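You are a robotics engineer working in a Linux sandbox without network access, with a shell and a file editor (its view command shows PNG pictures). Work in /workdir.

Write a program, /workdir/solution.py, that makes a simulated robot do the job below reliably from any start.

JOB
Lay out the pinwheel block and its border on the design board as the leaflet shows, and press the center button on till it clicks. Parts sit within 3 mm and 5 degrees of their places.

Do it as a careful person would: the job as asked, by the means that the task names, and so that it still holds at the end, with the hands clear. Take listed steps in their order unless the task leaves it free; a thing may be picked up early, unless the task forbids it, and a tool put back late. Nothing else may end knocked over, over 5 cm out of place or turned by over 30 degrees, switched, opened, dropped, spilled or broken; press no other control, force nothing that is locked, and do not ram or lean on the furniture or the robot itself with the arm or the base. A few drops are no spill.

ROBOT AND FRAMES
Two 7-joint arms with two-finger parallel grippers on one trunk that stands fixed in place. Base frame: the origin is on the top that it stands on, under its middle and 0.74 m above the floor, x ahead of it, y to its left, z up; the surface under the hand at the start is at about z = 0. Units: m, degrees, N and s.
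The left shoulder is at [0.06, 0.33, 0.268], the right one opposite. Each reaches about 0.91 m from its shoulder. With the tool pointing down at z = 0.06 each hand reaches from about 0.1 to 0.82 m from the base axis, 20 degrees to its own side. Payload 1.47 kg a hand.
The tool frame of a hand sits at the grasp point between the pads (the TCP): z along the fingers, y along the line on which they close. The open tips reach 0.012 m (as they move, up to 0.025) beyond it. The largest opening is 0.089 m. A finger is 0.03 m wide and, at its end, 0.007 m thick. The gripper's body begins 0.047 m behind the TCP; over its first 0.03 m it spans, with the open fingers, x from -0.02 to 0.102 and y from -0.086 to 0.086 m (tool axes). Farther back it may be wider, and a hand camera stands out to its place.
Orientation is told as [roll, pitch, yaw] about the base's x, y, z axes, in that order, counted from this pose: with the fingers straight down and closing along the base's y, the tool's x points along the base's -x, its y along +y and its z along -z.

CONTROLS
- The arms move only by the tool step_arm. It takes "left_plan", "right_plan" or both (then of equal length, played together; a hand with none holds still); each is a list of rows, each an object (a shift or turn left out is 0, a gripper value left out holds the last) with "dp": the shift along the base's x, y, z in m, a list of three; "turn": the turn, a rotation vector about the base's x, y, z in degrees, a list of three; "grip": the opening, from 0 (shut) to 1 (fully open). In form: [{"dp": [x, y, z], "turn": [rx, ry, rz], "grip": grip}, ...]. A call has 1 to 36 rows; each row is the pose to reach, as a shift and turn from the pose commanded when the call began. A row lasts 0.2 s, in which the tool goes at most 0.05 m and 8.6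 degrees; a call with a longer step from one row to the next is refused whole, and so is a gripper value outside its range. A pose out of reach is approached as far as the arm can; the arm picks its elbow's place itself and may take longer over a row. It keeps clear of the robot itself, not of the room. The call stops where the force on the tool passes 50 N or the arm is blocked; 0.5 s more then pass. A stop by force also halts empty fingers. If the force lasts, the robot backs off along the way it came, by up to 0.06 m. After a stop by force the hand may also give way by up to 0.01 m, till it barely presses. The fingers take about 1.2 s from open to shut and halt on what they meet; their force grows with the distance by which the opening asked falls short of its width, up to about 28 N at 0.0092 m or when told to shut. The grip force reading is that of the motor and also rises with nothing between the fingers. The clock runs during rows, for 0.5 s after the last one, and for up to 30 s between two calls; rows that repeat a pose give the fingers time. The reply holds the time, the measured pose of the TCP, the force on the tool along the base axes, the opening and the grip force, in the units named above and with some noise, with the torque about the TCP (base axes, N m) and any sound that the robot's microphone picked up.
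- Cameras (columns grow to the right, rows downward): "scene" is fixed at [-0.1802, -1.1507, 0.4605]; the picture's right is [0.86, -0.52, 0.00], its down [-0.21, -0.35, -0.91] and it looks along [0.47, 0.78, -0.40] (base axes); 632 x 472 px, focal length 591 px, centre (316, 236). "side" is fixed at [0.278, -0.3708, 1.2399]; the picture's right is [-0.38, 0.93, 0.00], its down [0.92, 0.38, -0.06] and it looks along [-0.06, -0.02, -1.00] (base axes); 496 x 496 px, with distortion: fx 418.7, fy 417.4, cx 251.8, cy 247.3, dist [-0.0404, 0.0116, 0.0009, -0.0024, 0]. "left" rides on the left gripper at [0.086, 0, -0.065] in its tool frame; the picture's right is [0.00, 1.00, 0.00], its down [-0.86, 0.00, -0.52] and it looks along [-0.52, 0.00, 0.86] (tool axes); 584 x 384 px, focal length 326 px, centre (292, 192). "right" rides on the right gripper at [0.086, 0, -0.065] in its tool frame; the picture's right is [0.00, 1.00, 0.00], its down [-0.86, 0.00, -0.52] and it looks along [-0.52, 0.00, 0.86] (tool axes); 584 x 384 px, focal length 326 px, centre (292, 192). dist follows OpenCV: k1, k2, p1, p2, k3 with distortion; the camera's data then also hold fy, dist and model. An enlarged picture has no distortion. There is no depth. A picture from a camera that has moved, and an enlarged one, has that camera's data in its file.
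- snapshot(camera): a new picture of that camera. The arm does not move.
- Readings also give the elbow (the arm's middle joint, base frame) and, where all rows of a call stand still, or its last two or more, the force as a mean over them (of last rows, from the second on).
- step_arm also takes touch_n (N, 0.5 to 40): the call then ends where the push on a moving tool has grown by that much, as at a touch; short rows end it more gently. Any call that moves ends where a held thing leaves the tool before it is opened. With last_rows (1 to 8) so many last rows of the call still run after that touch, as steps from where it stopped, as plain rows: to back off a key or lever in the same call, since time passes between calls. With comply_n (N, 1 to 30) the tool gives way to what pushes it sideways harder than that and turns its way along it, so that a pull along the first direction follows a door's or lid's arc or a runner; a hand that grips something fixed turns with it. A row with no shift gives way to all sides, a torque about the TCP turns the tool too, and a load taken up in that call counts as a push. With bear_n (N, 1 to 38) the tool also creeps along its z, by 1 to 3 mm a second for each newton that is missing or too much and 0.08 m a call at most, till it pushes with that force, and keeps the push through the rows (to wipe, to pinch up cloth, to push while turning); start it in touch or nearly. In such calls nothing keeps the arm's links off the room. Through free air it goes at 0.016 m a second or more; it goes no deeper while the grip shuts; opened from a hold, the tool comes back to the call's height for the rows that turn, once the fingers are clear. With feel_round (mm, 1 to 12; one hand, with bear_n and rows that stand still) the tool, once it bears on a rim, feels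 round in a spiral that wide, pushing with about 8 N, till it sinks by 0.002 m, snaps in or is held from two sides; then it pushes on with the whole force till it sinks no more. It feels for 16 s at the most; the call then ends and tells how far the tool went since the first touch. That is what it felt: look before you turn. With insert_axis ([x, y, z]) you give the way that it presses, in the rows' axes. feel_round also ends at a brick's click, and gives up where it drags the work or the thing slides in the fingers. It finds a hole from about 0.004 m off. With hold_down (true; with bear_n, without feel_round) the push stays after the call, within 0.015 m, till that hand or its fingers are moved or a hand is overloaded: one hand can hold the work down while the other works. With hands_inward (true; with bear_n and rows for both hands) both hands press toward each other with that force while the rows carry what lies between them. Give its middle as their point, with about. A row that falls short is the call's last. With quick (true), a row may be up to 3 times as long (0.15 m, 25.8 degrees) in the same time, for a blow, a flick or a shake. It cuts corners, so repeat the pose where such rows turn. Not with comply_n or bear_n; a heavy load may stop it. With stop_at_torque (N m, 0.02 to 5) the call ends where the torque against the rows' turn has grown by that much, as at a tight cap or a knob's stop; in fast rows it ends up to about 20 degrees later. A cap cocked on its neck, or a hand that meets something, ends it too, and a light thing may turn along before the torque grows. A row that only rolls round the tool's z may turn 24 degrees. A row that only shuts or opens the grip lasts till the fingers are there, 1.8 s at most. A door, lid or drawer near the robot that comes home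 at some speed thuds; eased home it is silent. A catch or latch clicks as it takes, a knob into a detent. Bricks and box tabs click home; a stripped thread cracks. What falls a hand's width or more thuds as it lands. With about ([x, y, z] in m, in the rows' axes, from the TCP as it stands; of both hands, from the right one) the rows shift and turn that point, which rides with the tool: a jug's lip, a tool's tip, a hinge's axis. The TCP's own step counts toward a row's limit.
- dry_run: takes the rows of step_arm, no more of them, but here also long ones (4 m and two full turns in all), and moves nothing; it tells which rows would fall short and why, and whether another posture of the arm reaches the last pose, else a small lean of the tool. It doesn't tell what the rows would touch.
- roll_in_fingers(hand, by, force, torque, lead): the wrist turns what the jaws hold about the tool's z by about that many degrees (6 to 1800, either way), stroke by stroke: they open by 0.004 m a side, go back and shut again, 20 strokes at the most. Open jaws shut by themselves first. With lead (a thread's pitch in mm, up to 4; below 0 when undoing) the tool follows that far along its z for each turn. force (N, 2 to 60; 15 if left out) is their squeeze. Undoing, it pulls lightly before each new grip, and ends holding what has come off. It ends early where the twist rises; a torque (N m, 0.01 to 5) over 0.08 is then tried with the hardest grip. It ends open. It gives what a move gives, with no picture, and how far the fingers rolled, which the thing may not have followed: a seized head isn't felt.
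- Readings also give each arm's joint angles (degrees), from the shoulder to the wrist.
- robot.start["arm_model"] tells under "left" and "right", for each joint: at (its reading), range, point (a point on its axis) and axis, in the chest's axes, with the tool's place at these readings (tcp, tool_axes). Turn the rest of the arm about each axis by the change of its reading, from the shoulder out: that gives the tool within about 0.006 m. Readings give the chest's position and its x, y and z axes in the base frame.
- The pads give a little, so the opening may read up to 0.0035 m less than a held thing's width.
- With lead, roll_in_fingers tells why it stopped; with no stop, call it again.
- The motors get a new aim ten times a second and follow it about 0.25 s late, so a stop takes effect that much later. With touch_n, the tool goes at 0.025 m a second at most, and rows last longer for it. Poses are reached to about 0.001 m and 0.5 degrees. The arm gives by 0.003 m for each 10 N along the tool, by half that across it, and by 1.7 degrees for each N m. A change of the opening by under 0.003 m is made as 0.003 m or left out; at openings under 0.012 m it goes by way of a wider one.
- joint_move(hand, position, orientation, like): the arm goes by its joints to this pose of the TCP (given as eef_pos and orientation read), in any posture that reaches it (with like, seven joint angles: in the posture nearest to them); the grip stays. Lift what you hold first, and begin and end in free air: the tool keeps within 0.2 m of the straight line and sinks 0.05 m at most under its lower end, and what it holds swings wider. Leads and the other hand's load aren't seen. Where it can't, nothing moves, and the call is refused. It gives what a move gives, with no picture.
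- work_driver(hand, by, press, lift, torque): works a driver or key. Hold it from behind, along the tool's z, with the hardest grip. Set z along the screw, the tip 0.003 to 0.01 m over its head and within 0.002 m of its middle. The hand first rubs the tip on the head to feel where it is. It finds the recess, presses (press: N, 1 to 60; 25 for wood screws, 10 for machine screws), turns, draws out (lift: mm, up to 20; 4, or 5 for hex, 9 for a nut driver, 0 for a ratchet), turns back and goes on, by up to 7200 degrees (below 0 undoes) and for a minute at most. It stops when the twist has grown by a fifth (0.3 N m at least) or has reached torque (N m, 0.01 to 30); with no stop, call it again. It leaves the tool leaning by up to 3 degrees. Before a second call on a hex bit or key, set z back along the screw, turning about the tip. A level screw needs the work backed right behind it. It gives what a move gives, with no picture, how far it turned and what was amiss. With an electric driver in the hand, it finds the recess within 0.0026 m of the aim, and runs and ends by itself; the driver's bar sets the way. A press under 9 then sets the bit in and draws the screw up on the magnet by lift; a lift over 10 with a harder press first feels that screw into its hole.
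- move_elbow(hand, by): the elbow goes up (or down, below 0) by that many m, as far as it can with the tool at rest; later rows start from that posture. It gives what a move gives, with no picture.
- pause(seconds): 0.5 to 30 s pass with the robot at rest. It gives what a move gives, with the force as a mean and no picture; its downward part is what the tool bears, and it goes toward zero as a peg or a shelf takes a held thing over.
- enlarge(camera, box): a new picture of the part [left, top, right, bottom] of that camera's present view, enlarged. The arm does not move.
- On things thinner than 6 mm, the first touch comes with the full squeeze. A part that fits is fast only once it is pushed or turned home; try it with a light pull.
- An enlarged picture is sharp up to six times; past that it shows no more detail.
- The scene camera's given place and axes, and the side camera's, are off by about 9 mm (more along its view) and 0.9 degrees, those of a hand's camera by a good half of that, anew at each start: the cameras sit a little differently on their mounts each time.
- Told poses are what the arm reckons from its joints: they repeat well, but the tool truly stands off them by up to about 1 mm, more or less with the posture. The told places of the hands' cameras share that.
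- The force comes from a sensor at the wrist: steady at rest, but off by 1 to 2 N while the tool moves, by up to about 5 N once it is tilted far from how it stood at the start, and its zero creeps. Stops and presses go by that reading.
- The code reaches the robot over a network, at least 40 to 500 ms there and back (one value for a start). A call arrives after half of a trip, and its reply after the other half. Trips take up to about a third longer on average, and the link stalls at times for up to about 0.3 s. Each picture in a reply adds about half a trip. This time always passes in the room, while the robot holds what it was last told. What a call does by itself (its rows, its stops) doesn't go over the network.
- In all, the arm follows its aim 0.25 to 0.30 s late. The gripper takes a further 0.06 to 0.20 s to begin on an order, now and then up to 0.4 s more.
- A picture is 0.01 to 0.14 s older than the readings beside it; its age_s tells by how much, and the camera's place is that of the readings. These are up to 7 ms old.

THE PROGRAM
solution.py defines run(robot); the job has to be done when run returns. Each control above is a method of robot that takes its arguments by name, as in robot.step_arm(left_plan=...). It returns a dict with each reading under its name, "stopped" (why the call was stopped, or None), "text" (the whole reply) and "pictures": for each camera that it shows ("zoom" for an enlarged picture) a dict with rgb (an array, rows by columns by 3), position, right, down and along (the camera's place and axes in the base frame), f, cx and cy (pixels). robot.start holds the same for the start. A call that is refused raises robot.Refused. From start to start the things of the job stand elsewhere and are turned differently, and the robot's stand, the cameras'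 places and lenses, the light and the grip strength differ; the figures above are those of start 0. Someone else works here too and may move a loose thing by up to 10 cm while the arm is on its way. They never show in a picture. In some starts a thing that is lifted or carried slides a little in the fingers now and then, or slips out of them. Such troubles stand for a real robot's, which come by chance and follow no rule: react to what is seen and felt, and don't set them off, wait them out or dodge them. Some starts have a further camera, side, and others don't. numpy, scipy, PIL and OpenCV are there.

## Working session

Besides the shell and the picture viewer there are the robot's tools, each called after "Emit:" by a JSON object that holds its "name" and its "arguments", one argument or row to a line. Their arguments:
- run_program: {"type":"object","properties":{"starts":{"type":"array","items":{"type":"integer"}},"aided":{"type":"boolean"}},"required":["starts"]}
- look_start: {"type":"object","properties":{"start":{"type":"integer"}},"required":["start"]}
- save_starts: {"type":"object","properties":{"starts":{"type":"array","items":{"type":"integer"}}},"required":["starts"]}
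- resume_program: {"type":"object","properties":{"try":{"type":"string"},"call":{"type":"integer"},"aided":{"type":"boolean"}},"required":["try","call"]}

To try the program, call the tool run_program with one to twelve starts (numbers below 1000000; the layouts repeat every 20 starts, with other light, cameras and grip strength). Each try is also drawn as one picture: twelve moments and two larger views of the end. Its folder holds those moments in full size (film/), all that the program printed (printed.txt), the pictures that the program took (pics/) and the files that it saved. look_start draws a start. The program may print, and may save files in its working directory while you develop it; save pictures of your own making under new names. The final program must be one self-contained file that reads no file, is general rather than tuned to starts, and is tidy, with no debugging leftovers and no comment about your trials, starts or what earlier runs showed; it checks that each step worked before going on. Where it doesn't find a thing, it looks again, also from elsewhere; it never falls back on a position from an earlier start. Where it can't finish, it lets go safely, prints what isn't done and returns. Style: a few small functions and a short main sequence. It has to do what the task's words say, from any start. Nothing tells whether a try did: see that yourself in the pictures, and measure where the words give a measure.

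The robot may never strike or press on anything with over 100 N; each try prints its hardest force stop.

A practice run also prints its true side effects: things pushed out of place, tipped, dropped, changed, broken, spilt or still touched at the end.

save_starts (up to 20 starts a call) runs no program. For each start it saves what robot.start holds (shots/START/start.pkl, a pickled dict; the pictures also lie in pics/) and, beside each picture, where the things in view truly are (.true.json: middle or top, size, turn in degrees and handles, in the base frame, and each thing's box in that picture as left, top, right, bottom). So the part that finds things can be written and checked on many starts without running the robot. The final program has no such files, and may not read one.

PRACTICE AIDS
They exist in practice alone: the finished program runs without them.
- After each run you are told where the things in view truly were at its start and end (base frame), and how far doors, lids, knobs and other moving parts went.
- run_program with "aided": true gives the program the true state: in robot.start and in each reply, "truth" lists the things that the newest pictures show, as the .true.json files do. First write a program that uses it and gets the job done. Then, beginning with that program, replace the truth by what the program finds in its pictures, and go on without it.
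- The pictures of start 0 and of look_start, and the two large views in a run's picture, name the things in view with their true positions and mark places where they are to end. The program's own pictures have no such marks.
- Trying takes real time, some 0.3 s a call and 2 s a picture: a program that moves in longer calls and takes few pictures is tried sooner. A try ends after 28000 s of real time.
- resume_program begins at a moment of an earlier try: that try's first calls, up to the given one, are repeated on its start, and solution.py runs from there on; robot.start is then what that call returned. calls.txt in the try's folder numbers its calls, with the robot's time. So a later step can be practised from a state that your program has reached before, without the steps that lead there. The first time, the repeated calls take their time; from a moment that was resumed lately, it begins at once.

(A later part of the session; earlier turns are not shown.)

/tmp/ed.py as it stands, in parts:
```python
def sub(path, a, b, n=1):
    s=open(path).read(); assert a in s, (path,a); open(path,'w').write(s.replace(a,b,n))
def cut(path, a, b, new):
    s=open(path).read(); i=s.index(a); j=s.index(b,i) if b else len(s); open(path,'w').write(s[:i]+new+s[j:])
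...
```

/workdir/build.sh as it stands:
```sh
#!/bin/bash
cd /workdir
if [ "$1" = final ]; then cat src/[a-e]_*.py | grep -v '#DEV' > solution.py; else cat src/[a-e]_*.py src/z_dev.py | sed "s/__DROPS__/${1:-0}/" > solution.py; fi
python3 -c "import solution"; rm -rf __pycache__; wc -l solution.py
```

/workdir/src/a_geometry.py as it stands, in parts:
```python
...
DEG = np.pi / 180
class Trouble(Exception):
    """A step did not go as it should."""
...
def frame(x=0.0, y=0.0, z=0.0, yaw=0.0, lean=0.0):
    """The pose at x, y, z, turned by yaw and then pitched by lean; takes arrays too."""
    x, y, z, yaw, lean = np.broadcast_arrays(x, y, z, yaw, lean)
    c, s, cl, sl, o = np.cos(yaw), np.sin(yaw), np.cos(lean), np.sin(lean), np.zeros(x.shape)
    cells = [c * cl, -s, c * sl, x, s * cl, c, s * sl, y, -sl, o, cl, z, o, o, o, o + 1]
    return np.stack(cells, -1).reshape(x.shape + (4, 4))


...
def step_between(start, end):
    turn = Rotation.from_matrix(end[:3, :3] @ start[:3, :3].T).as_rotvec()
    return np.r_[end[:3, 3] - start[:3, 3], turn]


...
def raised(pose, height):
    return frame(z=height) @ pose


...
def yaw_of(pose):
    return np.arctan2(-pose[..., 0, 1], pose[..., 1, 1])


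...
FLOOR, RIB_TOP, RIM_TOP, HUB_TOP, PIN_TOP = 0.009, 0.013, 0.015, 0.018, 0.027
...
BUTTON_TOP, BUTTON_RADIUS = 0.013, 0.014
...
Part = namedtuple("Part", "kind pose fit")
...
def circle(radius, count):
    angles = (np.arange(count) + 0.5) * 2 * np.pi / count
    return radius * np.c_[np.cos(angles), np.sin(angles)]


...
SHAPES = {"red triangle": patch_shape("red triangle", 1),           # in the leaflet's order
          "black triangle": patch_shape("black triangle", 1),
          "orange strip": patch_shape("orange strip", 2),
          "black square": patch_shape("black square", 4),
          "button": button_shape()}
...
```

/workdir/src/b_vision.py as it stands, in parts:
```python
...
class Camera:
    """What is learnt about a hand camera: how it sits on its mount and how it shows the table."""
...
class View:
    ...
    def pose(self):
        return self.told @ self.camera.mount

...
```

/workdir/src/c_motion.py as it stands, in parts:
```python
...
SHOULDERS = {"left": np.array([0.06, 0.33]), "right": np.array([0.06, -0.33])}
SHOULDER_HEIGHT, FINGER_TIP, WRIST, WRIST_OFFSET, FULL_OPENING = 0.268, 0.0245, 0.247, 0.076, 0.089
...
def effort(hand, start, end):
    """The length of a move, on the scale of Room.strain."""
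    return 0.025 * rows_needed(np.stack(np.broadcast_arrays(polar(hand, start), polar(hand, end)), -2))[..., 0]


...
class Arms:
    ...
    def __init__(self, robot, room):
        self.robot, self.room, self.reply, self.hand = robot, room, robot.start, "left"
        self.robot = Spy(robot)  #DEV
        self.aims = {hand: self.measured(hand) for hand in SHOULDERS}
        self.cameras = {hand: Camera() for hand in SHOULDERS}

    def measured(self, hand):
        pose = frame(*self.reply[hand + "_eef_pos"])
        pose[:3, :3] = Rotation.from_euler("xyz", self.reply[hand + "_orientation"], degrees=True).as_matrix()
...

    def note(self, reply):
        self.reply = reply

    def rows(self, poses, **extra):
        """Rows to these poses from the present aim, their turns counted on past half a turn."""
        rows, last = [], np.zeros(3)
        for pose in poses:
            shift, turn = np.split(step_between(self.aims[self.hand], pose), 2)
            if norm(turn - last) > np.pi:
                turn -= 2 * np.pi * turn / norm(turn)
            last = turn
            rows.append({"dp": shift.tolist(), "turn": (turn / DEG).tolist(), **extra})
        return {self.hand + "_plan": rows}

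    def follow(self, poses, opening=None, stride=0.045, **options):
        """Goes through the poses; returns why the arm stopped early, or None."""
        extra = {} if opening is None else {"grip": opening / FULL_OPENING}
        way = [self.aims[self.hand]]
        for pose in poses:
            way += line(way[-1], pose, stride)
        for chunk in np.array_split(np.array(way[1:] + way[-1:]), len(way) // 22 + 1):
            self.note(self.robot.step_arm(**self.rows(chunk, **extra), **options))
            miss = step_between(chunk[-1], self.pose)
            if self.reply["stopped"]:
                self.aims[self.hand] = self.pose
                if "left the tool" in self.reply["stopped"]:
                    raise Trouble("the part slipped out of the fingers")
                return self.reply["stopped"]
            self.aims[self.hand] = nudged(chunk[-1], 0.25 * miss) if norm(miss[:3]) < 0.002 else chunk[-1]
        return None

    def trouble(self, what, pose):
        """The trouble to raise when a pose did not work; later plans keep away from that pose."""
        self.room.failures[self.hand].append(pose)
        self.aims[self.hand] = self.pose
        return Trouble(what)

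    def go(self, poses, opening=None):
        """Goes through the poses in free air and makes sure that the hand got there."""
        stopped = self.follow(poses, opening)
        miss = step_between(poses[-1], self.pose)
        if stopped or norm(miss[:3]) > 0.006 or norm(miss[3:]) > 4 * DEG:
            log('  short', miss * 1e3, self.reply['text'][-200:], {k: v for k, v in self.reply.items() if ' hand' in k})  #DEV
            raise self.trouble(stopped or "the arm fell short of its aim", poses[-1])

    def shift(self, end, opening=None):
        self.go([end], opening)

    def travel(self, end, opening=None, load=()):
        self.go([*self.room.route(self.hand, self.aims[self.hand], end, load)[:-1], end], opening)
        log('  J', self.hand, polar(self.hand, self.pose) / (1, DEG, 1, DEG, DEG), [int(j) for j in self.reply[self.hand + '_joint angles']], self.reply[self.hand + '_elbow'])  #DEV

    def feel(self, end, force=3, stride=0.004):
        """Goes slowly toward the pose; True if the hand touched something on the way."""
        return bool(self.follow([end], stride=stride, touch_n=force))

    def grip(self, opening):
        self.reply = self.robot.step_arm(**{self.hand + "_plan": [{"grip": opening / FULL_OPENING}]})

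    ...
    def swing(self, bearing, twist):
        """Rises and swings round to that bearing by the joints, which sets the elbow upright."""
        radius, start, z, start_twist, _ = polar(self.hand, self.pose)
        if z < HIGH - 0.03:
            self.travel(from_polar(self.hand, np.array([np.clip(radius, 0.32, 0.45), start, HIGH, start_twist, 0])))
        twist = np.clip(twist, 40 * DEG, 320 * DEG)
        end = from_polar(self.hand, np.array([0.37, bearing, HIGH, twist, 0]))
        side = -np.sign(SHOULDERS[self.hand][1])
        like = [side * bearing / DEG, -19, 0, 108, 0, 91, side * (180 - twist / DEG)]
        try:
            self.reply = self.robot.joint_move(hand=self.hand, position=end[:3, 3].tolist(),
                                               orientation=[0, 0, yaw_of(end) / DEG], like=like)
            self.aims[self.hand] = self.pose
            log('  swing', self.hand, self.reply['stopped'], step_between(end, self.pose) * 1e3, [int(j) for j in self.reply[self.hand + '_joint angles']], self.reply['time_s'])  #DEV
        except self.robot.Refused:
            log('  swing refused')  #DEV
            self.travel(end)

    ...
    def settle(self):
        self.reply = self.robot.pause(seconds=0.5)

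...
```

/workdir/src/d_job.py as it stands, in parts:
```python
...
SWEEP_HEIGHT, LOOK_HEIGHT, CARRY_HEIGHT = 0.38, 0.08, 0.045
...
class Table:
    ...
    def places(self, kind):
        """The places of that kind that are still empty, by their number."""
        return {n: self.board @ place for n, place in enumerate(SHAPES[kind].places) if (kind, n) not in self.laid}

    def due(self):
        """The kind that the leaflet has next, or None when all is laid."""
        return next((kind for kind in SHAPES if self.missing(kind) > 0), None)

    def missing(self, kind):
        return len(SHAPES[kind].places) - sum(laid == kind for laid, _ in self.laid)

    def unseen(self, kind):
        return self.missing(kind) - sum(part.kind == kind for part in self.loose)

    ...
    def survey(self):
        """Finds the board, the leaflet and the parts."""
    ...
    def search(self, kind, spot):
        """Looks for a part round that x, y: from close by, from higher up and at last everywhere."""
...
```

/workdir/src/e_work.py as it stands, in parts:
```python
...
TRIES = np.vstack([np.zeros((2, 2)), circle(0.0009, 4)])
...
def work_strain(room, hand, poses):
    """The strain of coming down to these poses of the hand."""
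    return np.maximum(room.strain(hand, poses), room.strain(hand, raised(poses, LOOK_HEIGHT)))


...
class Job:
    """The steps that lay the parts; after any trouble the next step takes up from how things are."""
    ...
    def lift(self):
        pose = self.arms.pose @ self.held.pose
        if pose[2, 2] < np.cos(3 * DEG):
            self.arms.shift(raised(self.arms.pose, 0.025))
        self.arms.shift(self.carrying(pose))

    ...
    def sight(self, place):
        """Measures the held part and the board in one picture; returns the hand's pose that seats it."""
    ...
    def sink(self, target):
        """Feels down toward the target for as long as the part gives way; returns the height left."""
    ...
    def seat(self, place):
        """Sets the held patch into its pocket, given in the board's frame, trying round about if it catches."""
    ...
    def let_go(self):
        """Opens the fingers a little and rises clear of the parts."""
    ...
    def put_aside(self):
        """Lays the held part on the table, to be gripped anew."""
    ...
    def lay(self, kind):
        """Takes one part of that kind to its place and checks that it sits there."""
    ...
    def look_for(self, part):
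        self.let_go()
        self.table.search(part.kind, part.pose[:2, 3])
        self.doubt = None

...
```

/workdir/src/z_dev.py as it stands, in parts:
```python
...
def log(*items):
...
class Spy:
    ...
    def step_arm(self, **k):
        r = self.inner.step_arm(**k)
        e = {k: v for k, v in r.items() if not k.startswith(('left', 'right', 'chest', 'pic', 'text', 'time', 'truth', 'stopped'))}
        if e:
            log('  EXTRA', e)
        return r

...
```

```bash
cd /workdir && cat src/e_work.py src/z_dev.py; cat dev/ed.py dev/lib.py dev/pics.py
```

```text
# ---------------------------------------------------------------- choosing what to do

Plan = namedtuple("Plan", "cost part hand grip number goal")        # no goal: by way of the table
DETOUR = 8
TRIES = np.vstack([np.zeros((2, 2)), circle(0.0009, 4)])


def grips(kind):
    """The hand's poses, in the part's frame, that hold it by its knob, or the button by its rim."""
    yaw, lean = grid(np.arange(0, 360, 15) * DEG, np.array([0, 8, -8, 15, -15, 21, -21, -26]) * DEG)
    lowest = 0.004 if kind == "button" else PART_TOP + 0.002
    return frame(0, 0, lowest + 0.011 * abs(np.sin(lean)), yaw, lean) @ frame(z=FINGER_TIP)


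def grip_width(kind):
    return 2 * (BUTTON_RADIUS if kind == "button" else KNOB_RADIUS)


def work_strain(room, hand, poses):
    """The strain of coming down to these poses of the hand."""
    return np.maximum(room.strain(hand, poses), room.strain(hand, raised(poses, LOOK_HEIGHT)))


def best_plan(arms, part, number, place):
    """The easiest way to bring the part to that place: at once, or with a new grip on the way."""
    held, goals = grips(part.kind), twins(SHAPES[part.kind], place)
    take, put = part.pose @ held, goals[:, None] @ held
    putting = {hand: work_strain(arms.room, hand, put) for hand in SHOULDERS}
    onward = DETOUR + min(strain.min() for strain in putting.values())
    plans = []
    for hand in SHOULDERS:
        taking = work_strain(arms.room, hand, take) + effort(hand, arms.measured(hand), take) + 0.5 * (hand != arms.hand)
        plans.append(Plan(taking.min() + onward, part, hand, held[taking.argmin()], number, None))
        if lies_flat(part):
            cost = taking + putting[hand] + effort(hand, take, put)
            twin, grip = np.unravel_index(cost.argmin(), cost.shape)
            plans.append(Plan(cost.min(), part, hand, held[grip], number, goals[twin]))
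    return min(plans, key=lambda plan: plan.cost)


def choose(table, kind):
    """The plan for the next part of that kind, such that the rest stay easy to lay too."""
    plans = [[best_plan(table.arms, part, *place) for place in table.places(kind).items()]
             for part in table.loose if part.kind == kind]
    pairs = zip(*linear_sum_assignment([[plan.cost for plan in row] for row in plans]))
    return min((plans[row][column] for row, column in pairs), key=lambda plan: (lies_flat(plan.part), plan.cost))


def resting_pose(table, kind, held):
    """A bare place on the table for the held part, from which it is easy to take it on to the board."""
    arms, poses, options = table.arms, table.bare_poses(kind), grips(kind)
    put = poses @ inv(held)
    cost = work_strain(arms.room, arms.hand, put) + 2 * effort(arms.hand, arms.pose, put)
    onward = []
    for hand in SHOULDERS:
        for place in table.places(kind).values():
            strain = work_strain(arms.room, hand, place @ options)
            onward.append(strain.min() + work_strain(arms.room, hand, poses @ options[strain.argmin()]))
    return poses[(cost + np.min(onward, axis=0)).argmin()]


# ---------------------------------------------------------------- the job

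class Job:
    """The steps that lay the parts; after any trouble the next step takes up from how things are."""

    def __init__(self, robot):
        self.arms = Arms(robot, Room())
        self.table = Table(self.arms)
        self.held = None            # the part in the fingers, in the hand's frame
        self.doubt = None           # a part that may not be where it is thought to be
        self.checked = False        # whether the whole board was gone over since the last part was laid

    def take(self, plan):
        """Grips and lifts the part."""
        arms, part, kind = self.arms, plan.part, plan.part.kind
        arms.use(plan.hand, part.pose @ plan.grip)
        arms.travel(raised(level(part.pose) @ plan.grip, LOOK_HEIGHT), grip_width(kind) + 0.016)
        self.doubt = part
        if lies_flat(part):
            part = self.find_again(part)
        target = part.pose @ plan.grip
        arms.shift(part.pose @ frame(z=0.018) @ plan.grip)
        if arms.feel(target) and arms.pose[2, 3] > target[2, 3] + (0.003 if lies_flat(part) else 0.007):
            raise arms.trouble("the fingers met something over the " + kind, target)
        arms.grip(0)
        if not self.holds(kind):
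            raise arms.trouble("the fingers missed the " + kind, target)
        pose = part.pose
        if lies_flat(part):
            pose, fit = refine([arms.look()], SHAPES[kind], pose, 0.004)
            log(' held', step_between(part.pose, pose)[:2] * 1e3, step_between(part.pose, pose)[5] / DEG, fit, (inv(arms.pose) @ pose)[:3, 3] * 1e3, arms.opening * 1e3, true_in_hand(arms, kind))  #DEV
            if fit < 0.5:
                raise arms.trouble("the " + kind + " is not in the fingers as meant", target)
        self.table.loose = [other for other in self.table.loose if other is not part]
        self.held, self.doubt = Part(kind, inv(arms.pose) @ pose, 1), None
        self.lift()

    def find_again(self, part):
        """The part as a look from just above shows it."""
        self.table.note_loose([self.arms.look()])
        for seen in self.table.loose:
            if seen.kind == part.kind and within(SHAPES[part.kind], seen.pose, part.pose, 0.012, 12 * DEG):
                self.table.loose = [other for other in self.table.loose if other is not seen]
                self.table.loose.append(seen._replace(pose=nearest_twin(SHAPES[part.kind], seen.pose, part.pose)))
                log(' look', step_between(part.pose, seen.pose)[:2] * 1e3, seen.fit)  #DEV
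                return self.table.loose[-1]
        raise Trouble("the " + part.kind + " is no longer where it was")

    def holds(self, kind):
        return abs(self.arms.opening - grip_width(kind)) < 0.004

    def carrying(self, pose):
        """The hand's pose that holds the part level at carrying height over that pose."""
        return frame(*pose[:2, 3], CARRY_HEIGHT, yaw_of(pose)) @ inv(self.held.pose)

    def lift(self):
        pose = self.arms.pose @ self.held.pose
        if pose[2, 2] < np.cos(3 * DEG):
            self.arms.shift(raised(self.arms.pose, 0.025))
        self.arms.shift(self.carrying(pose))

    def carry_to(self, pose):
        outline = carry(self.held.pose, at_height(SHAPES[self.held.kind].corners, 0))
        self.arms.travel(self.carrying(pose), load=outline)

    def sight(self, place):
        """Measures the held part and the board in one picture; returns the hand's pose that seats it."""
        view, (kind, held, _) = self.arms.look(), self.held
        pose, fit = refine([view], SHAPES[kind], view.hand @ held, 0.003)
        slide = (inv(view.hand) @ pose - held)[:2, 3]
        log(' sight', slide * 1e3, step_between(view.hand @ held, pose)[5] / DEG, fit, true_in_hand(self.arms, kind))  #DEV
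        if fit < 0.5 or not self.holds(kind) or abs(slide[0]) > 0.0015 or abs(slide[1]) > 0.003:
            raise Trouble("the " + kind + " slid in the fingers")
        self.held = Part(kind, inv(view.hand) @ pose, fit)
        self.table.note_board([view], [Part(kind, pose, fit)])
        return self.table.board @ place @ inv(self.held.pose)

    def sink(self, target):
        """Feels down toward the target for as long as the part gives way; returns the height left."""
        arms, left = self.arms, 0.012
        while left > 0.001:
            arms.feel(raised(target, -0.003))
            arms.settle()
            before, left = left, arms.pose[2, 3] - target[2, 3]
            log(' sink', step_between(target, arms.pose)[:3] * 1e3, arms.reply[arms.hand + '_force'][2])  #DEV
            if before - left < 0.0005:
                break
        return left

    def seat(self, place):
        """Sets the held patch into its pocket, given in the board's frame, trying round about if it catches."""
        for offset in TRIES:
            target = frame(*offset) @ self.sight(place)
            self.arms.shift(raised(target, 0.011))
            if self.sink(target) < 0.001:
                return
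            self.arms.shift(raised(target, 0.014))
        raise self.arms.trouble("the " + self.held.kind + " does not go into its pocket", target)

    def press(self, place):
        arms = self.arms
        target = self.sight(place)
        arms.shift(raised(target, 0.014))
        touched = arms.feel(raised(target, -0.003))
        log(' button', touched, step_between(target, arms.pose)[:3] * 1e3, arms.reply[arms.hand + '_force'], arms.reply['text'][-300:])  #DEV
        arms.look()
        for _ in range(9):
            stopped = arms.follow([raised(arms.aims[arms.hand], -0.002)])
            log(' push', stopped, step_between(target, arms.pose)[:3] * 1e3, arms.reply[arms.hand + '_force'], {k: v for k, v in arms.reply.items() if not k.startswith(('left', 'right', 'chest', 'pic', 'text', 'time', 'truth'))})  #DEV
            if stopped or arms.reply[arms.hand + '_force'][2] > 40:
                break
        arms.look()
        arms.feel(raised(arms.pose, -0.001))

    def let_go(self):
        """Opens the fingers a little and rises clear of the parts."""
        arms = self.arms
        if self.held:
            self.held, self.doubt = None, Part(self.held.kind, arms.pose @ self.held.pose, 0)
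        if arms.pose[2, 3] < 0.1:
            arms.grip(min(arms.opening + 0.009, 0.05))
            arms.rise(0.12)

    def put_aside(self):
        """Lays the held part on the table, to be gripped anew."""
        arms, (kind, held, _) = self.arms, self.held
        arms.grip(0)
        if not self.holds(kind):
            return self.let_go()
        self.lift()
        goal = resting_pose(self.table, kind, held)
        self.carry_to(goal)
        arms.feel(raised(goal @ inv(held), -0.004))
        log(' aside', goal[:2, 3], (arms.pose @ held)[2, 3] * 1e3)  #DEV
        if (arms.pose @ held)[2, 3] > 0.016:
            raise arms.trouble("something is in the way on the table", arms.pose)
        self.let_go()
        self.table.loose.append(Part(kind, goal, 1))
        self.doubt = None

    def lay(self, kind):
        """Takes one part of that kind to its place and checks that it sits there."""
        table, plan = self.table, choose(self.table, kind)
        log(kind, plan.number, plan.hand, plan.cost, plan.part.pose[:3, 3], *[polar(plan.hand, p @ plan.grip)[[0, 1, 3, 4]] / (1, DEG, DEG, DEG) for p in (plan.part.pose, plan.goal) if p is not None], self.arms.reply['time_s'])  #DEV
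        self.take(plan)
        if plan.goal is None:
            return self.put_aside()
        self.carry_to(plan.goal)
        dev_drop(self, plan.goal)  #DEV
        (self.press if kind == "button" else self.seat)(inv(table.board) @ plan.goal)
        self.let_go()
        self.checked, view = False, self.arms.look()
        table.note_board([view], [self.doubt])
        if not table.sits([view], kind, plan.number):
            raise Trouble("the " + kind + " does not sit in its place")
        table.laid.add((kind, plan.number))
        self.doubt = None

    def look_for(self, part):
        self.let_go()
        self.table.search(part.kind, part.pose[:2, 3])
        self.doubt = None

    def go_over(self):
        """Makes sure that all patches sit in their places before the button locks them."""
        amiss = self.table.amiss()
        self.checked = amiss is None
        if amiss:
            self.table.laid.remove(amiss)
            self.doubt = Part(amiss[0], self.table.places(amiss[0])[amiss[1]], 0)

    def step(self):
        """Does what is needed next."""
        table, kind = self.table, self.table.due()
        if self.held:
            self.put_aside()
        elif table.stale:
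            self.let_go()
            table.survey()
        elif self.doubt:
            self.look_for(self.doubt)
        elif kind == "button" and not self.checked:
            self.go_over()
        elif table.unseen(kind) == table.missing(kind):
            self.look_for(Part(kind, table.board, 0))
        else:
            self.lay(kind)


def run(robot):
    job = Job(robot)
    job.arms.get_ready()
    for _ in range(60):
        if job.table.due() is None or job.table.surveys > 3:
            break
        try:
            job.step()
        except Trouble as trouble:
            print("Trouble:", trouble)
            log('TROUBLE', trouble)  #DEV
    job.let_go()
    job.arms.park()
    log('END', job.table.due(), job.arms.reply['time_s'])  #DEV
    print("Done." if job.table.due() is None else "Not done")


PICS = [0]
DROPS = __DROPS__


def log(*items):
    def f(v):
        if isinstance(v, (np.ndarray, list, tuple)):
            return '[' + ' '.join(f(x) for x in v) + ']'
        if isinstance(v, (float, np.floating)):
            return ('%.2f' if abs(v) < 1 else '%.1f') % v if abs(v) < 100 else '%.0f' % v
        return str(v)
    with open('dev.txt', 'a') as out:
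        out.write('%3d ' % (PICS[0] - 1) + ' '.join(f(v) for v in items) + '\n')


class Spy:
    def __init__(self, robot):
        self.inner, self.last = robot, {}

    def __getattr__(self, name):
        return getattr(self.inner, name)

    def step_arm(self, **k):
        r = self.inner.step_arm(**k)
        e = {k: v for k, v in r.items() if not k.startswith(('left', 'right', 'chest', 'pic', 'text', 'time', 'truth', 'stopped'))}
        if e:
            log('  EXTRA', e)
        return r

    def snapshot(self, **k):
        self.last = self.inner.snapshot(**k)
        return self.last


def note_picture(arms):
    import json
    PICS[0] += 1
    open('open.txt', 'a').write('%.4f\n' % arms.opening)
    open('truth.txt', 'a').write(json.dumps(arms.robot.last.get('truth')) + '\n')


def true_in_hand(arms, kind):
    things = arms.robot.last.get('truth') or []
    things = things.get('things', []) if isinstance(things, dict) else things
    things = [t for t in things if kind.split()[0] in t['name'] and kind.split()[-1] in t['name']]
    if not things:
        return None
    t = min(things, key=lambda t: norm(np.array(t['centre'][:2]) - arms.pose[:2, 3]))
    return [*(carry(inv(arms.pose), np.array([t['centre']]))[0] * 1e3), (t['yaw'] - yaw_of(arms.pose) / DEG) % 360, np.array(t['size']) * 1e3]


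def dev_drop(job, goal):
    import time
    rng = np.random.default_rng(int(abs(job.arms.pose[0, 3]) * 1e7))
    if rng.random() < DROPS:
        job.arms.shift(frame(*rng.normal(0, 0.025, 2)) @ job.arms.aims[job.arms.hand])
        log('DEV DROP')
        job.arms.grip(0.04)
        raise Trouble('dev drop')
def sub(path, a, b, n=1):
    s=open(path).read(); assert a in s, (path,a); open(path,'w').write(s.replace(a,b,n))
def cut(path, a, b, new):
    s=open(path).read(); i=s.index(a); j=s.index(b,i) if b else len(s); open(path,'w').write(s[:i]+new+s[j:])
A,B,C,D,E=['/workdir/src/'+n for n in('a_geometry.py','b_vision.py','c_motion.py','d_job.py','e_work.py')]
import sys,time,pickle,glob,json; sys.path.insert(0,'/workdir/dev')
exec(''.join(open(f).read() for f in sorted(glob.glob('/workdir/src/[a-e]_*.py'))))
def log(*a): pass
from sheet import sheet
np.set_printoptions(suppress=True,precision=2,linewidth=180)
NOM=frame(-0.086,0,0.065); _a=np.radians(31.1); NOM[:3,:3]=np.array([[0,1,0],[np.cos(_a),0,np.sin(_a)],[np.sin(_a),0,-np.cos(_a)]]).T
def views(d,openings=None,ngrey=10,upto=140):
    cams={'left':Camera(),'right':Camera()}; V=[]
    F=sorted((f for f in glob.glob(d+'/pics/*.png') if not f.split('/')[-1].startswith('000')),key=lambda f:int(f.split('/')[-1].split('_')[0]))
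    try: openings=[float(l) for l in open(d+'/open.txt')]
    except: openings=[0]*14+[0.02]*200
    for i,f in enumerate(F[:upto]):
        p=json.load(open(f[:-3]+'json')); p['rgb']=cv2.imread(f)[...,::-1].copy(); h='left' if 'left' in f else 'right'
        if i<ngrey: cams[h].note_grey(p['rgb'])
        T=frame(*p['position']); T[:3,:3]=Rotation.from_matrix(np.array([p['right'],p['down'],p['along']]).T).as_matrix()
        V.append(View(p,cams[h],T@inv(NOM),openings[min(i,len(openings)-1)])); V[-1].name=h
    return cams,V
def draw(v,things,gain=1.2,sc=1):
    im=cv2.resize(np.clip(v.picture['rgb']*gain,0,255).astype(np.uint8),None,fx=sc,fy=sc,interpolation=cv2.INTER_CUBIC)
    for shape,pose,cov in things:
        r=edge_gaps(v,shape,pose,0.001,cov)
        for q,row in zip((v.pixels(r[:,:3])+.5)*sc-.5,r):
            cv2.circle(im,(int(q[0]*16),int(q[1]*16)),16,(0,255,255) if row[7]>0.5 and abs(row[6])<0.0003+0.5*row[8] else (255,0,255),-1,cv2.LINE_AA,4)
    return im
def mounts(cams): return [step_between(np.eye(4),c.mount)*1e3 for c in cams.values()]
def setup(d):
    cams,V=views(d); b=calibrate(V[:10],find_board(V[:10])); b=calibrate(V[:16],b); return cams,V,b
def inhand(v,kind,z=-0.0357):
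    sh=SHAPES[kind]; ins,out=(beside_edges(sh.edges,d,0.007) for d in (-0.003,0.003)); near=np.arange(-0.009,0.0091,0.0015)
    lean=-np.arcsin(v.hand[2,0]); tip=v.hand@frame(z=-FINGER_TIP); c=frame(*tip[:2,3],tip[2,3]-0.011-0.011*abs(np.sin(lean)),yaw_of(v.hand))
    T=c@frame(*grid(near,near,0,np.arange(0,360/sh.symmetry,4)*DEG)); return T[match([v],sh.colour,T,ins,out).argmax()]
import sys,glob,cv2,numpy as np
sys.path.insert(0,'dev')
from sheet import sheet
d=sys.argv[1]; F=sorted((f for f in glob.glob(d+'/pics/*.png') if not f.split('/')[-1].startswith('000')),key=lambda f:int(f.split('/')[-1].split('_')[0]))
idx=eval(sys.argv[2]); ims=[]
for i in idx:
    f=F[i]; im=cv2.imread(f)[...,::-1].copy(); im=np.clip(im*(float(sys.argv[5]) if len(sys.argv)>5 else 1.2),0,255).astype(np.uint8); cv2.putText(im,'%d %s'%(i%len(F),f.split('/')[-1][:-4]),(5,375),0,0.7,(0,255,255),2); ims.append(im)
sheet(ims,int(sys.argv[3]),'/tmp/a.png',float(sys.argv[4]) if len(sys.argv)>4 else 1)
```

```bash
cd /workdir && cp -r src src_bak_$(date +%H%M) && python3 - <<'EOF'
exec(open('/workdir/dev/ed.py').read())
# sounds
sub(C,'''        self.cameras = {hand: Camera() for hand in SHOULDERS}

    def measured''','''        self.cameras = {hand: Camera() for hand in SHOULDERS}
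        self.clicked = False        # whether the button has been heard to snap on

    def measured''')
cut(C,'    def note(self, reply):','    def rows(','''    def call(self, control, **arguments):
        """Works one of the robot's controls and keeps its readings."""
        self.reply = getattr(self.robot, control)(**arguments)
        self.clicked |= "snap" in str(self.reply.get("heard"))

''')
sub(C,'self.note(self.robot.step_arm(**self.rows(chunk, **extra), **options))','self.call("step_arm", **self.rows(chunk, **extra), **options)')
sub(C,'self.reply = self.robot.step_arm(**{self.hand + "_plan": [{"grip": opening / FULL_OPENING}]})','self.call("step_arm", **{self.hand + "_plan": [{"grip": opening / FULL_OPENING}]})')
sub(C,'''self.reply = self.robot.joint_move(hand=self.hand, position=end[:3, 3].tolist(),
                                               orientation=[0, 0, yaw_of(end) / DEG], like=like)''','''self.call("joint_move", hand=self.hand, position=end[:3, 3].tolist(),
                      orientation=[0, 0, yaw_of(end) / DEG], like=like)''')
sub(C,'self.reply = self.robot.pause(seconds=0.5)','self.call("pause", seconds=0.5)')

sub(E,'TRIES = np.vstack([np.zeros((2, 2)), circle(0.0009, 4)])','TRIES = np.vstack([np.zeros((2, 2)), circle(0.0009, 4), circle(0.0018, 6)])\nPATIENCE = 16               # steps that may pass without a further part being laid')
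cut(E,'    def seat(self, place):','    def let_go(self):','''    def seat(self, place):
        """Sets the held part into its place, given in the board's frame, trying round about if it catches."""
        arms, kind = self.arms, self.held.kind
        for offset in TRIES:
            target = frame(*offset) @ self.sight(place)
            arms.shift(raised(target, 0.011))
            if self.sink(target) < (0.0035 if kind == "button" else 0.001) or arms.clicked:
                return
            self.lift()
        raise arms.trouble("the " + kind + " does not go into its place", target)

    def press(self):
        """Pushes the button home with the tips of the shut fingers."""
        arms = self.arms
        poses = self.table.board @ frame(z=HUB_TOP + BUTTON_TOP + FINGER_TIP, yaw=np.arange(0, 360, 15) * DEG)
        top = poses[(work_strain(arms.room, arms.hand, poses) + effort(arms.hand, arms.pose, poses)).argmin()]
        arms.travel(raised(top, 0.04), 0)
        for force in (15, 28, 40):
            if not arms.clicked:
                arms.feel(raised(top, -0.016), force, stride=0.002)
                arms.settle()
                log(' press', force, step_between(top, arms.pose)[:3] * 1e3, arms.reply[arms.hand + '_force'], arms.clicked)  #DEV
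                arms.shift(raised(top, 0.01))
        if not arms.clicked:
            self.checked = False
            raise Trouble("the button did not click")

''')
sub(E,'(self.press if kind == "button" else self.seat)(inv(table.board) @ plan.goal)','self.seat(inv(table.board) @ plan.goal)')
cut(E,'    def look_for(self, part):',None,'''    def look_for(self, part):
        self.let_go()
        self.table.search(part.kind, part.pose[:2, 3])
        self.doubt = None

    def go_over(self):
        """Makes sure that all that was laid sits in its place."""
        amiss = self.table.amiss()
        self.checked = amiss is None
        if amiss:
            self.table.laid.remove(amiss)
            self.doubt = Part(amiss[0], self.table.places(amiss[0])[amiss[1]], 0)

    def step(self):
        """Does what is needed next."""
        table, kind = self.table, self.table.due()
        if self.held:
            self.put_aside()
        elif table.stale:
            self.let_go()
            table.survey()
        elif self.doubt:
            self.look_for(self.doubt)
        elif kind in ("button", None) and not self.checked:
            self.go_over()
        elif kind is None:
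            self.press()
        elif table.unseen(kind) == table.missing(kind):
            self.look_for(Part(kind, table.board, 0))
        else:
            self.lay(kind)

    def set_down(self):
        """Lowers what is still held till it touches, and lets go."""
        if self.held:
            self.arms.feel(raised(self.arms.pose, -CARRY_HEIGHT))
        self.let_go()

    def attempt(self, action):
        try:
            action()
        except (Trouble, self.arms.robot.Refused) as trouble:
            print("Trouble:", trouble)
            log('TROUBLE', trouble)  #DEV

    def report(self):
        table = self.table
        left = [f"{table.missing(kind)} x {kind} not laid" for kind in SHAPES if table.missing(kind)]
        left += [] if self.arms.clicked else ["the button has not clicked"]
        return "Not done: " + ", ".join(left) if left else "Done: all parts sit in their places and the button clicked."


def run(robot):
    job, most, idle = Job(robot), 0, 0
    job.attempt(job.arms.get_ready)
    while not job.arms.clicked and idle < PATIENCE:
        job.attempt(job.step)
        most, idle = (most + 1, 0) if len(job.table.laid) > most else (most, idle + 1)
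    job.attempt(job.set_down)
    if job.arms.clicked:
        job.table.laid.add(("button", 0))
        job.attempt(job.go_over)
    job.attempt(job.arms.park)
    log('END', job.report(), job.arms.reply['time_s'])  #DEV
    print(job.report())
''')
s=open('src/z_dev.py').read().replace("'truth', 'stopped'))","'truth', 'stopped', 'head'))"); open('src/z_dev.py','w').write(s)
EOF
./build.sh; ls; ls tries 2>/dev/null | tail -5
```

```text
1246 solution.py
build.sh
dev
mont.py
pics
runs
shots
solution.py
src
src_bak_0442
start0
```

Emit:
{"name": "run_program", "arguments": {
  "starts": [20,25,27]
}}

```text
start 20: the program ran to its end; ended at 799 s after 547 calls; force stops 0; side effects: none; picture: runs/020_start20/film.png
truly, at the start (base frame, m): design board middle [0.306, -0.274, 0.014], turned -87.0 degrees; red triangle patch middle [0.131, -0.058, 0.012], turned -164.0 degrees; red triangle patch middle [0.274, -0.05, 0.012], turned 79.0 degrees; red triangle patch middle [0.383, -0.065, 0.012], turned -73.0 degrees; red triangle patch middle [0.451, -0.028, 0.012], turned 98.0 degrees; black triangle patch middle [0.297, -0.484, 0.012], turned -68.0 degrees; black triangle patch middle [0.175, -0.507, 0.012], turned 94.0 degrees; black triangle patch middle [0.477, -0.497, 0.012], turned -103.0 degrees; black triangle patch middle [0.397, -0.521, 0.012], turned 86.0 degrees; orange border strip middle [0.3, 0.054, 0.012], turned -97.0 degrees; orange border strip middle [0.352, 0.19, 0.012], turned 163.0 degrees; orange border strip middle [0.312, -0.627, 0.012], turned -91.0 degrees; orange border strip middle [0.123, -0.698, 0.012], turned -99.0 degrees; black corner square middle [0.421, 0.057, 0.012], turned -85.0 degrees;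 black corner square middle [0.553, 0.138, 0.012], turned 89.0 degrees; black corner square middle [0.485, -0.697, 0.012], turned -23.0 degrees
truly, at the end (base frame, m): design board middle [0.306, -0.274, 0.014], turned -87.0 degrees; red triangle patch middle [0.268, -0.314, 0.021], turned -177.0 degrees; red triangle patch middle [0.267, -0.236, 0.021], turned 93.0 degrees; red triangle patch middle [0.345, -0.235, 0.021], turned 3.0 degrees; red triangle patch middle [0.346, -0.312, 0.021], turned -87.0 degrees; black triangle patch middle [0.349, -0.31, 0.021], turned -87.0 degrees; black triangle patch middle [0.265, -0.239, 0.021], turned 92.0 degrees; black triangle patch middle [0.271, -0.316, 0.021], turned -177.0 degrees; black triangle patch middle [0.342, -0.232, 0.021], turned 3.0 degrees; orange border strip middle [0.301, -0.173, 0.021], turned -87.0 degrees; orange border strip middle [0.205, -0.279, 0.021], turned 3.0 degrees; orange border strip middle [0.311, -0.375, 0.021], turned -87.0 degrees; orange border strip middle [0.408, -0.27, 0.021], turned -177.0 degrees; black corner square middle [0.403, -0.168, 0.021], turned -87.0 degrees; black corner square middle [0.2, -0.177, 0.021], turned 3.0 degrees; black corner square middle [0.412, -0.371, 0.021], turned 3.0 degrees
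Trouble: the red triangle slid in the fingers
Trouble: the red triangle slid in the fingers
Trouble: the black triangle slid in the fingers
Trouble: the orange strip slid in the fingers
Trouble: the black square slid in the fingers
Trouble: the black square slid in the fingers
Done: all parts sit in their places and the button clicked.

start 25: the program ran to its end; ended at 1022 s after 659 calls; force stops 0; side effects: none; picture: runs/020_start25/film.png
truly, at the start (base frame, m): design board middle [0.33, -0.277, 0.014], turned -85.0 degrees; red triangle patch middle [0.143, -0.02, 0.012], turned 46.0 degrees; red triangle patch middle [0.276, -0.03, 0.012], turned 100.0 degrees; red triangle patch middle [0.452, -0.061, 0.012], turned -94.0 degrees; red triangle patch middle [0.569, 0.12, 0.012], turned -29.0 degrees; black triangle patch middle [0.305, -0.491, 0.012], turned -75.0 degrees; black triangle patch middle [0.11, -0.512, 0.012], turned -132.0 degrees; black triangle patch middle [0.536, -0.578, 0.012], turned -180.0 degrees; black triangle patch middle [0.436, -0.509, 0.012], turned -174.0 degrees; orange border strip middle [0.281, 0.077, 0.012], turned -92.0 degrees; orange border strip middle [0.317, 0.188, 0.012], turned -56.0 degrees; orange border strip middle [0.312, -0.627, 0.012], turned -91.0 degrees; orange border strip middle [0.288, -0.714, 0.012], turned -88.0 degrees; black corner square middle [0.456, 0.149, 0.012], turned 142.0 degrees; black corner square middle [0.466, 0.033, 0.012], turned -86.0 degrees; black corner square middle [0.651, -0.585, 0.012], turned -160.0 degrees
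truly, at the end (base frame, m): design board middle [0.33, -0.277, 0.014], turned -85.0 degrees; red triangle patch middle [0.367, -0.236, 0.021], turned 5.0 degrees; red triangle patch middle [0.289, -0.241, 0.021], turned 95.0 degrees; red triangle patch middle [0.371, -0.315, 0.021], turned -85.0 degrees; red triangle patch middle [0.293, -0.318, 0.021], turned -175.0 degrees; black triangle patch middle [0.365, -0.233, 0.021], turned 5.0 degrees; black triangle patch middle [0.374, -0.312, 0.021], turned -85.0 degrees; black triangle patch middle [0.287, -0.243, 0.021], turned 95.0 degrees; black triangle patch middle [0.296, -0.321, 0.021], turned -175.0 degrees; orange border strip middle [0.229, -0.286, 0.021], turned 5.0 degrees; orange border strip middle [0.322, -0.176, 0.021], turned -85.0 degrees; orange border strip middle [0.338, -0.378, 0.021], turned -85.0 degrees; orange border strip middle [0.431, -0.269, 0.021], turned -175.0 degrees; black corner square middle [0.422, -0.168, 0.021], turned -175.0 degrees; black corner square middle [0.221, -0.185, 0.021], turned -85.0 degrees; black corner square middle [0.238, -0.386, 0.021], turned 5.0 degrees
Trouble: the red triangle slid in the fingers
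Trouble: the black triangle slid in the fingers
Trouble: the orange strip slid in the fingers
Trouble: the orange strip slid in the fingers
Trouble: the fingers missed the black square
Trouble: the fingers missed the black square
Trouble: the black square slid in the fingers
Done: all parts sit in their places and the button clicked.

start 27: the program ran to its end; ended at 928 s after 569 calls; force stops 0; side effects: none; picture: runs/020_start27/film.png
truly, at the start (base frame, m): design board middle [0.275, -0.022, 0.014], turned -86.0 degrees; red triangle patch middle [0.207, 0.201, 0.012], turned -88.0 degrees; red triangle patch middle [0.271, 0.197, 0.012], turned 89.0 degrees; red triangle patch middle [0.379, 0.216, 0.012], turned 54.0 degrees; red triangle patch middle [0.332, 0.479, 0.012], turned -160.0 degrees; black triangle patch middle [0.267, -0.257, 0.012], turned -99.0 degrees; black triangle patch middle [0.061, -0.153, 0.012], turned 74.0 degrees; black triangle patch middle [0.455, -0.269, 0.012], turned 86.0 degrees; black triangle patch middle [0.361, -0.272, 0.012], turned 86.0 degrees; orange border strip middle [0.227, 0.309, 0.012], turned -98.0 degrees; orange border strip middle [0.262, 0.39, 0.012], turned -91.0 degrees; orange border strip middle [0.251, -0.382, 0.012], turned -96.0 degrees; orange border strip middle [0.26, -0.46, 0.012], turned -89.0 degrees; black corner square middle [0.403, 0.324, 0.012], turned 142.0 degrees; black corner square middle [0.582, 0.333, 0.012], turned 110.0 degrees; black corner square middle [0.381, -0.381, 0.012], turned -70.0 degrees
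truly, at the end (base frame, m): design board middle [0.275, -0.022, 0.014], turned -86.0 degrees; red triangle patch middle [0.316, -0.06, 0.021], turned -86.0 degrees; red triangle patch middle [0.235, 0.016, 0.021], turned 93.0 degrees; red triangle patch middle [0.313, 0.018, 0.021], turned 4.0 degrees; red triangle patch middle [0.237, -0.062, 0.021], turned -176.0 degrees; black triangle patch middle [0.318, -0.057, 0.021], turned -86.0 degrees; black triangle patch middle [0.309, 0.021, 0.021], turned 4.0 degrees; black triangle patch middle [0.24, -0.064, 0.021], turned -177.0 degrees; black triangle patch middle [0.232, 0.013, 0.021], turned 94.0 degrees; orange border strip middle [0.268, 0.079, 0.021], turned -86.0 degrees; orange border strip middle [0.174, -0.029, 0.021], turned -176.0 degrees; orange border strip middle [0.281, -0.123, 0.021], turned -86.0 degrees; orange border strip middle [0.377, -0.015, 0.021], turned -176.0 degrees; black corner square middle [0.369, 0.086, 0.021], turned -176.0 degrees; black corner square middle [0.167, 0.073, 0.021], turned 3.0 degrees; black corner square middle [0.383, -0.116, 0.021], turned -86.0 degrees
Trouble: the fingers missed the red triangle
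Trouble: the orange strip slid in the fingers
Trouble: the board is no longer where it was
Done: all parts sit in their places and the button clicked.
```

View /workdir/runs/020_start20/film.png

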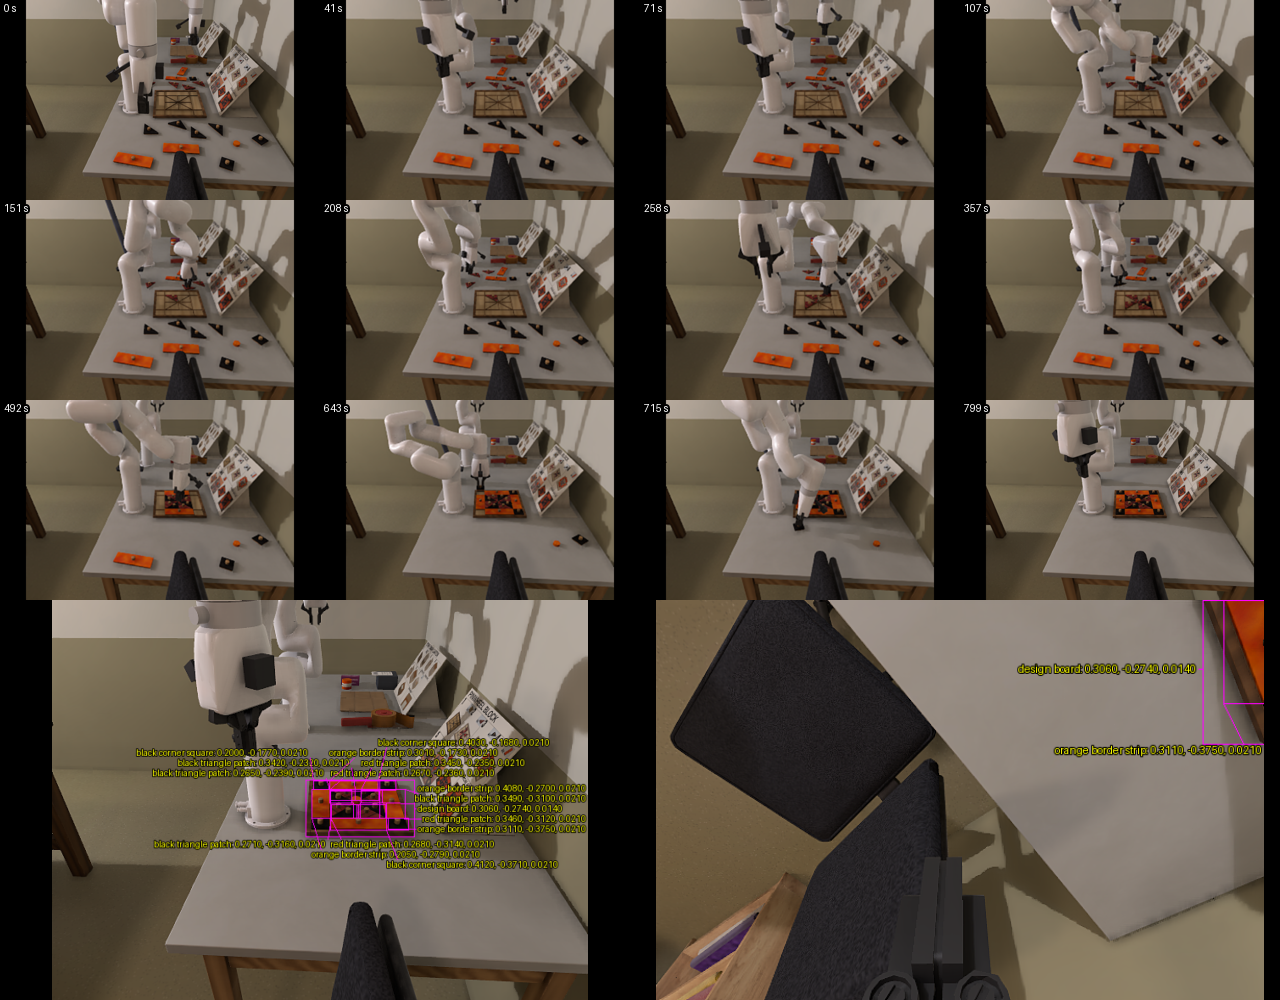

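```bash
cd /workdir; for s in 20 25 27; do echo == $s; grep -n -A14 '^ *[0-9]* button' runs/020_start$s/dev.txt | grep -v ' J \|board' | cut -c1-200; tail -22 runs/020_start$s/dev.txt | grep sits | awk '{printf "%s/%s ", $(NF-1), $NF}'; echo; grep -c EXTRA runs/020_start$s/dev.txt;  grep EXTRA runs/020_start$s/dev.txt | head; done; cat runs/020_start20/printed.txt | tail -5
```

```text
== 20
282:102 button 0 right 0.79 [0.55 -0.59 -0.00] [0.56 -27.5 154 -0.00] [0.25 12.6 140 0.00] 751
284-103  look [-0.05 -0.16] 1.0
285-104  held [-1.1 -0.75] 0.00 1.0 [-0.31 1.3 -28.8] 28.1 None
287-105  sight [1.1 -0.13] 0.28 0.87 None
289-105   EXTRA {'heard': 'snap'}
290-105  sink [0.23 -0.15 0.29] -1.1
292-106  sits button 0 0.90 0.77
0.90/0.85 1.9/0.69 2.0/0.84 1.8/0.67 1.1/0.83 1.1/0.76 1.00/0.79 1.1/0.78 0.65/0.66 1.00/0.87 1.5/0.79 1.5/0.86 0.56/0.92 0.79/0.93 0.75/0.91 1.1/0.87 1.5/0.88 
1
105   EXTRA {'heard': 'snap'}
== 25
328:128 button 0 right 10.3 [0.54 -0.45 -0.00] [0.50 -15.3 276 15.0] [0.28 10.1 295 15.0] 974
330-129  look [0.06 0.77] 0.92
331-130  held [1.0 -0.21] 0.00 0.93 [2.0 0.94 -31.4] 28.1 None
333-131  sight [1.1 0.42] -0.04 1.0 None
335-131  sink [0.38 -0.11 8.0] -1.1
336-131   EXTRA {'heard': 'snap'}
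337-131  sink [-0.22 0.09 0.59] -3.9
339-132  sits button 0 0.56 0.73
0.90/0.79 0.71/0.65 1.3/0.67 1.00/0.80 1.0/0.80 0.69/0.68 2.3/0.75 2.1/0.67 0.79/0.67 0.69/0.69 0.90/0.72 0.60/0.73 0.56/0.80 0.75/0.94 0.79/0.93 0.90/0.91 0.85/0.88 
1
131   EXTRA {'heard': 'snap'}
== 27
296:111 button 0 right 1.2 [0.48 -0.36 -0.00] [0.42 -3.7 121 -0.00] [0.37 55.2 53.3 -0.00] 858
298-111   swing left None [-0.15 0.72 -0.20 0.00 0.00 -2.1] [-76 -19 -2 110 0 89 -82] 865
299-111   swing right None [0.25 -0.94 0.00 3.1 1.6 -0.00] [-4 -19 0 109 0 89 59] 868
301-112  look [-0.17 0.61] 1.0
302-113  held [0.05 0.28] 0.00 1.0 [-0.15 -0.59 -28.4] 27.7 None
304-114  sight [-0.19 0.40] 0.27 1.0 None
306-114  sink [0.61 0.30 7.5] 0.80
307-114  sink [0.51 0.20 7.1] 0.30
308-115  sight [0.43 0.14] -0.79 0.99 None
310-115   EXTRA {'heard': 'snap'}
1.4/0.63 0.85/0.91 0.71/0.74 1.2/0.79 0.56/0.78 1.2/0.84 0.71/0.82 0.50/0.79 0.90/0.84 0.71/0.86 0.85/0.84 0.50/0.87 0.25/0.87 0.79/0.90 1.1/0.90 0.56/0.78 0.75/0.94 
1
115   EXTRA {'heard': 'snap'}
Trouble: the black triangle slid in the fingers
Trouble: the orange strip slid in the fingers
Trouble: the black square slid in the fingers
Trouble: the black square slid in the fingers
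Done: all parts sit in their places and the button clicked.
```

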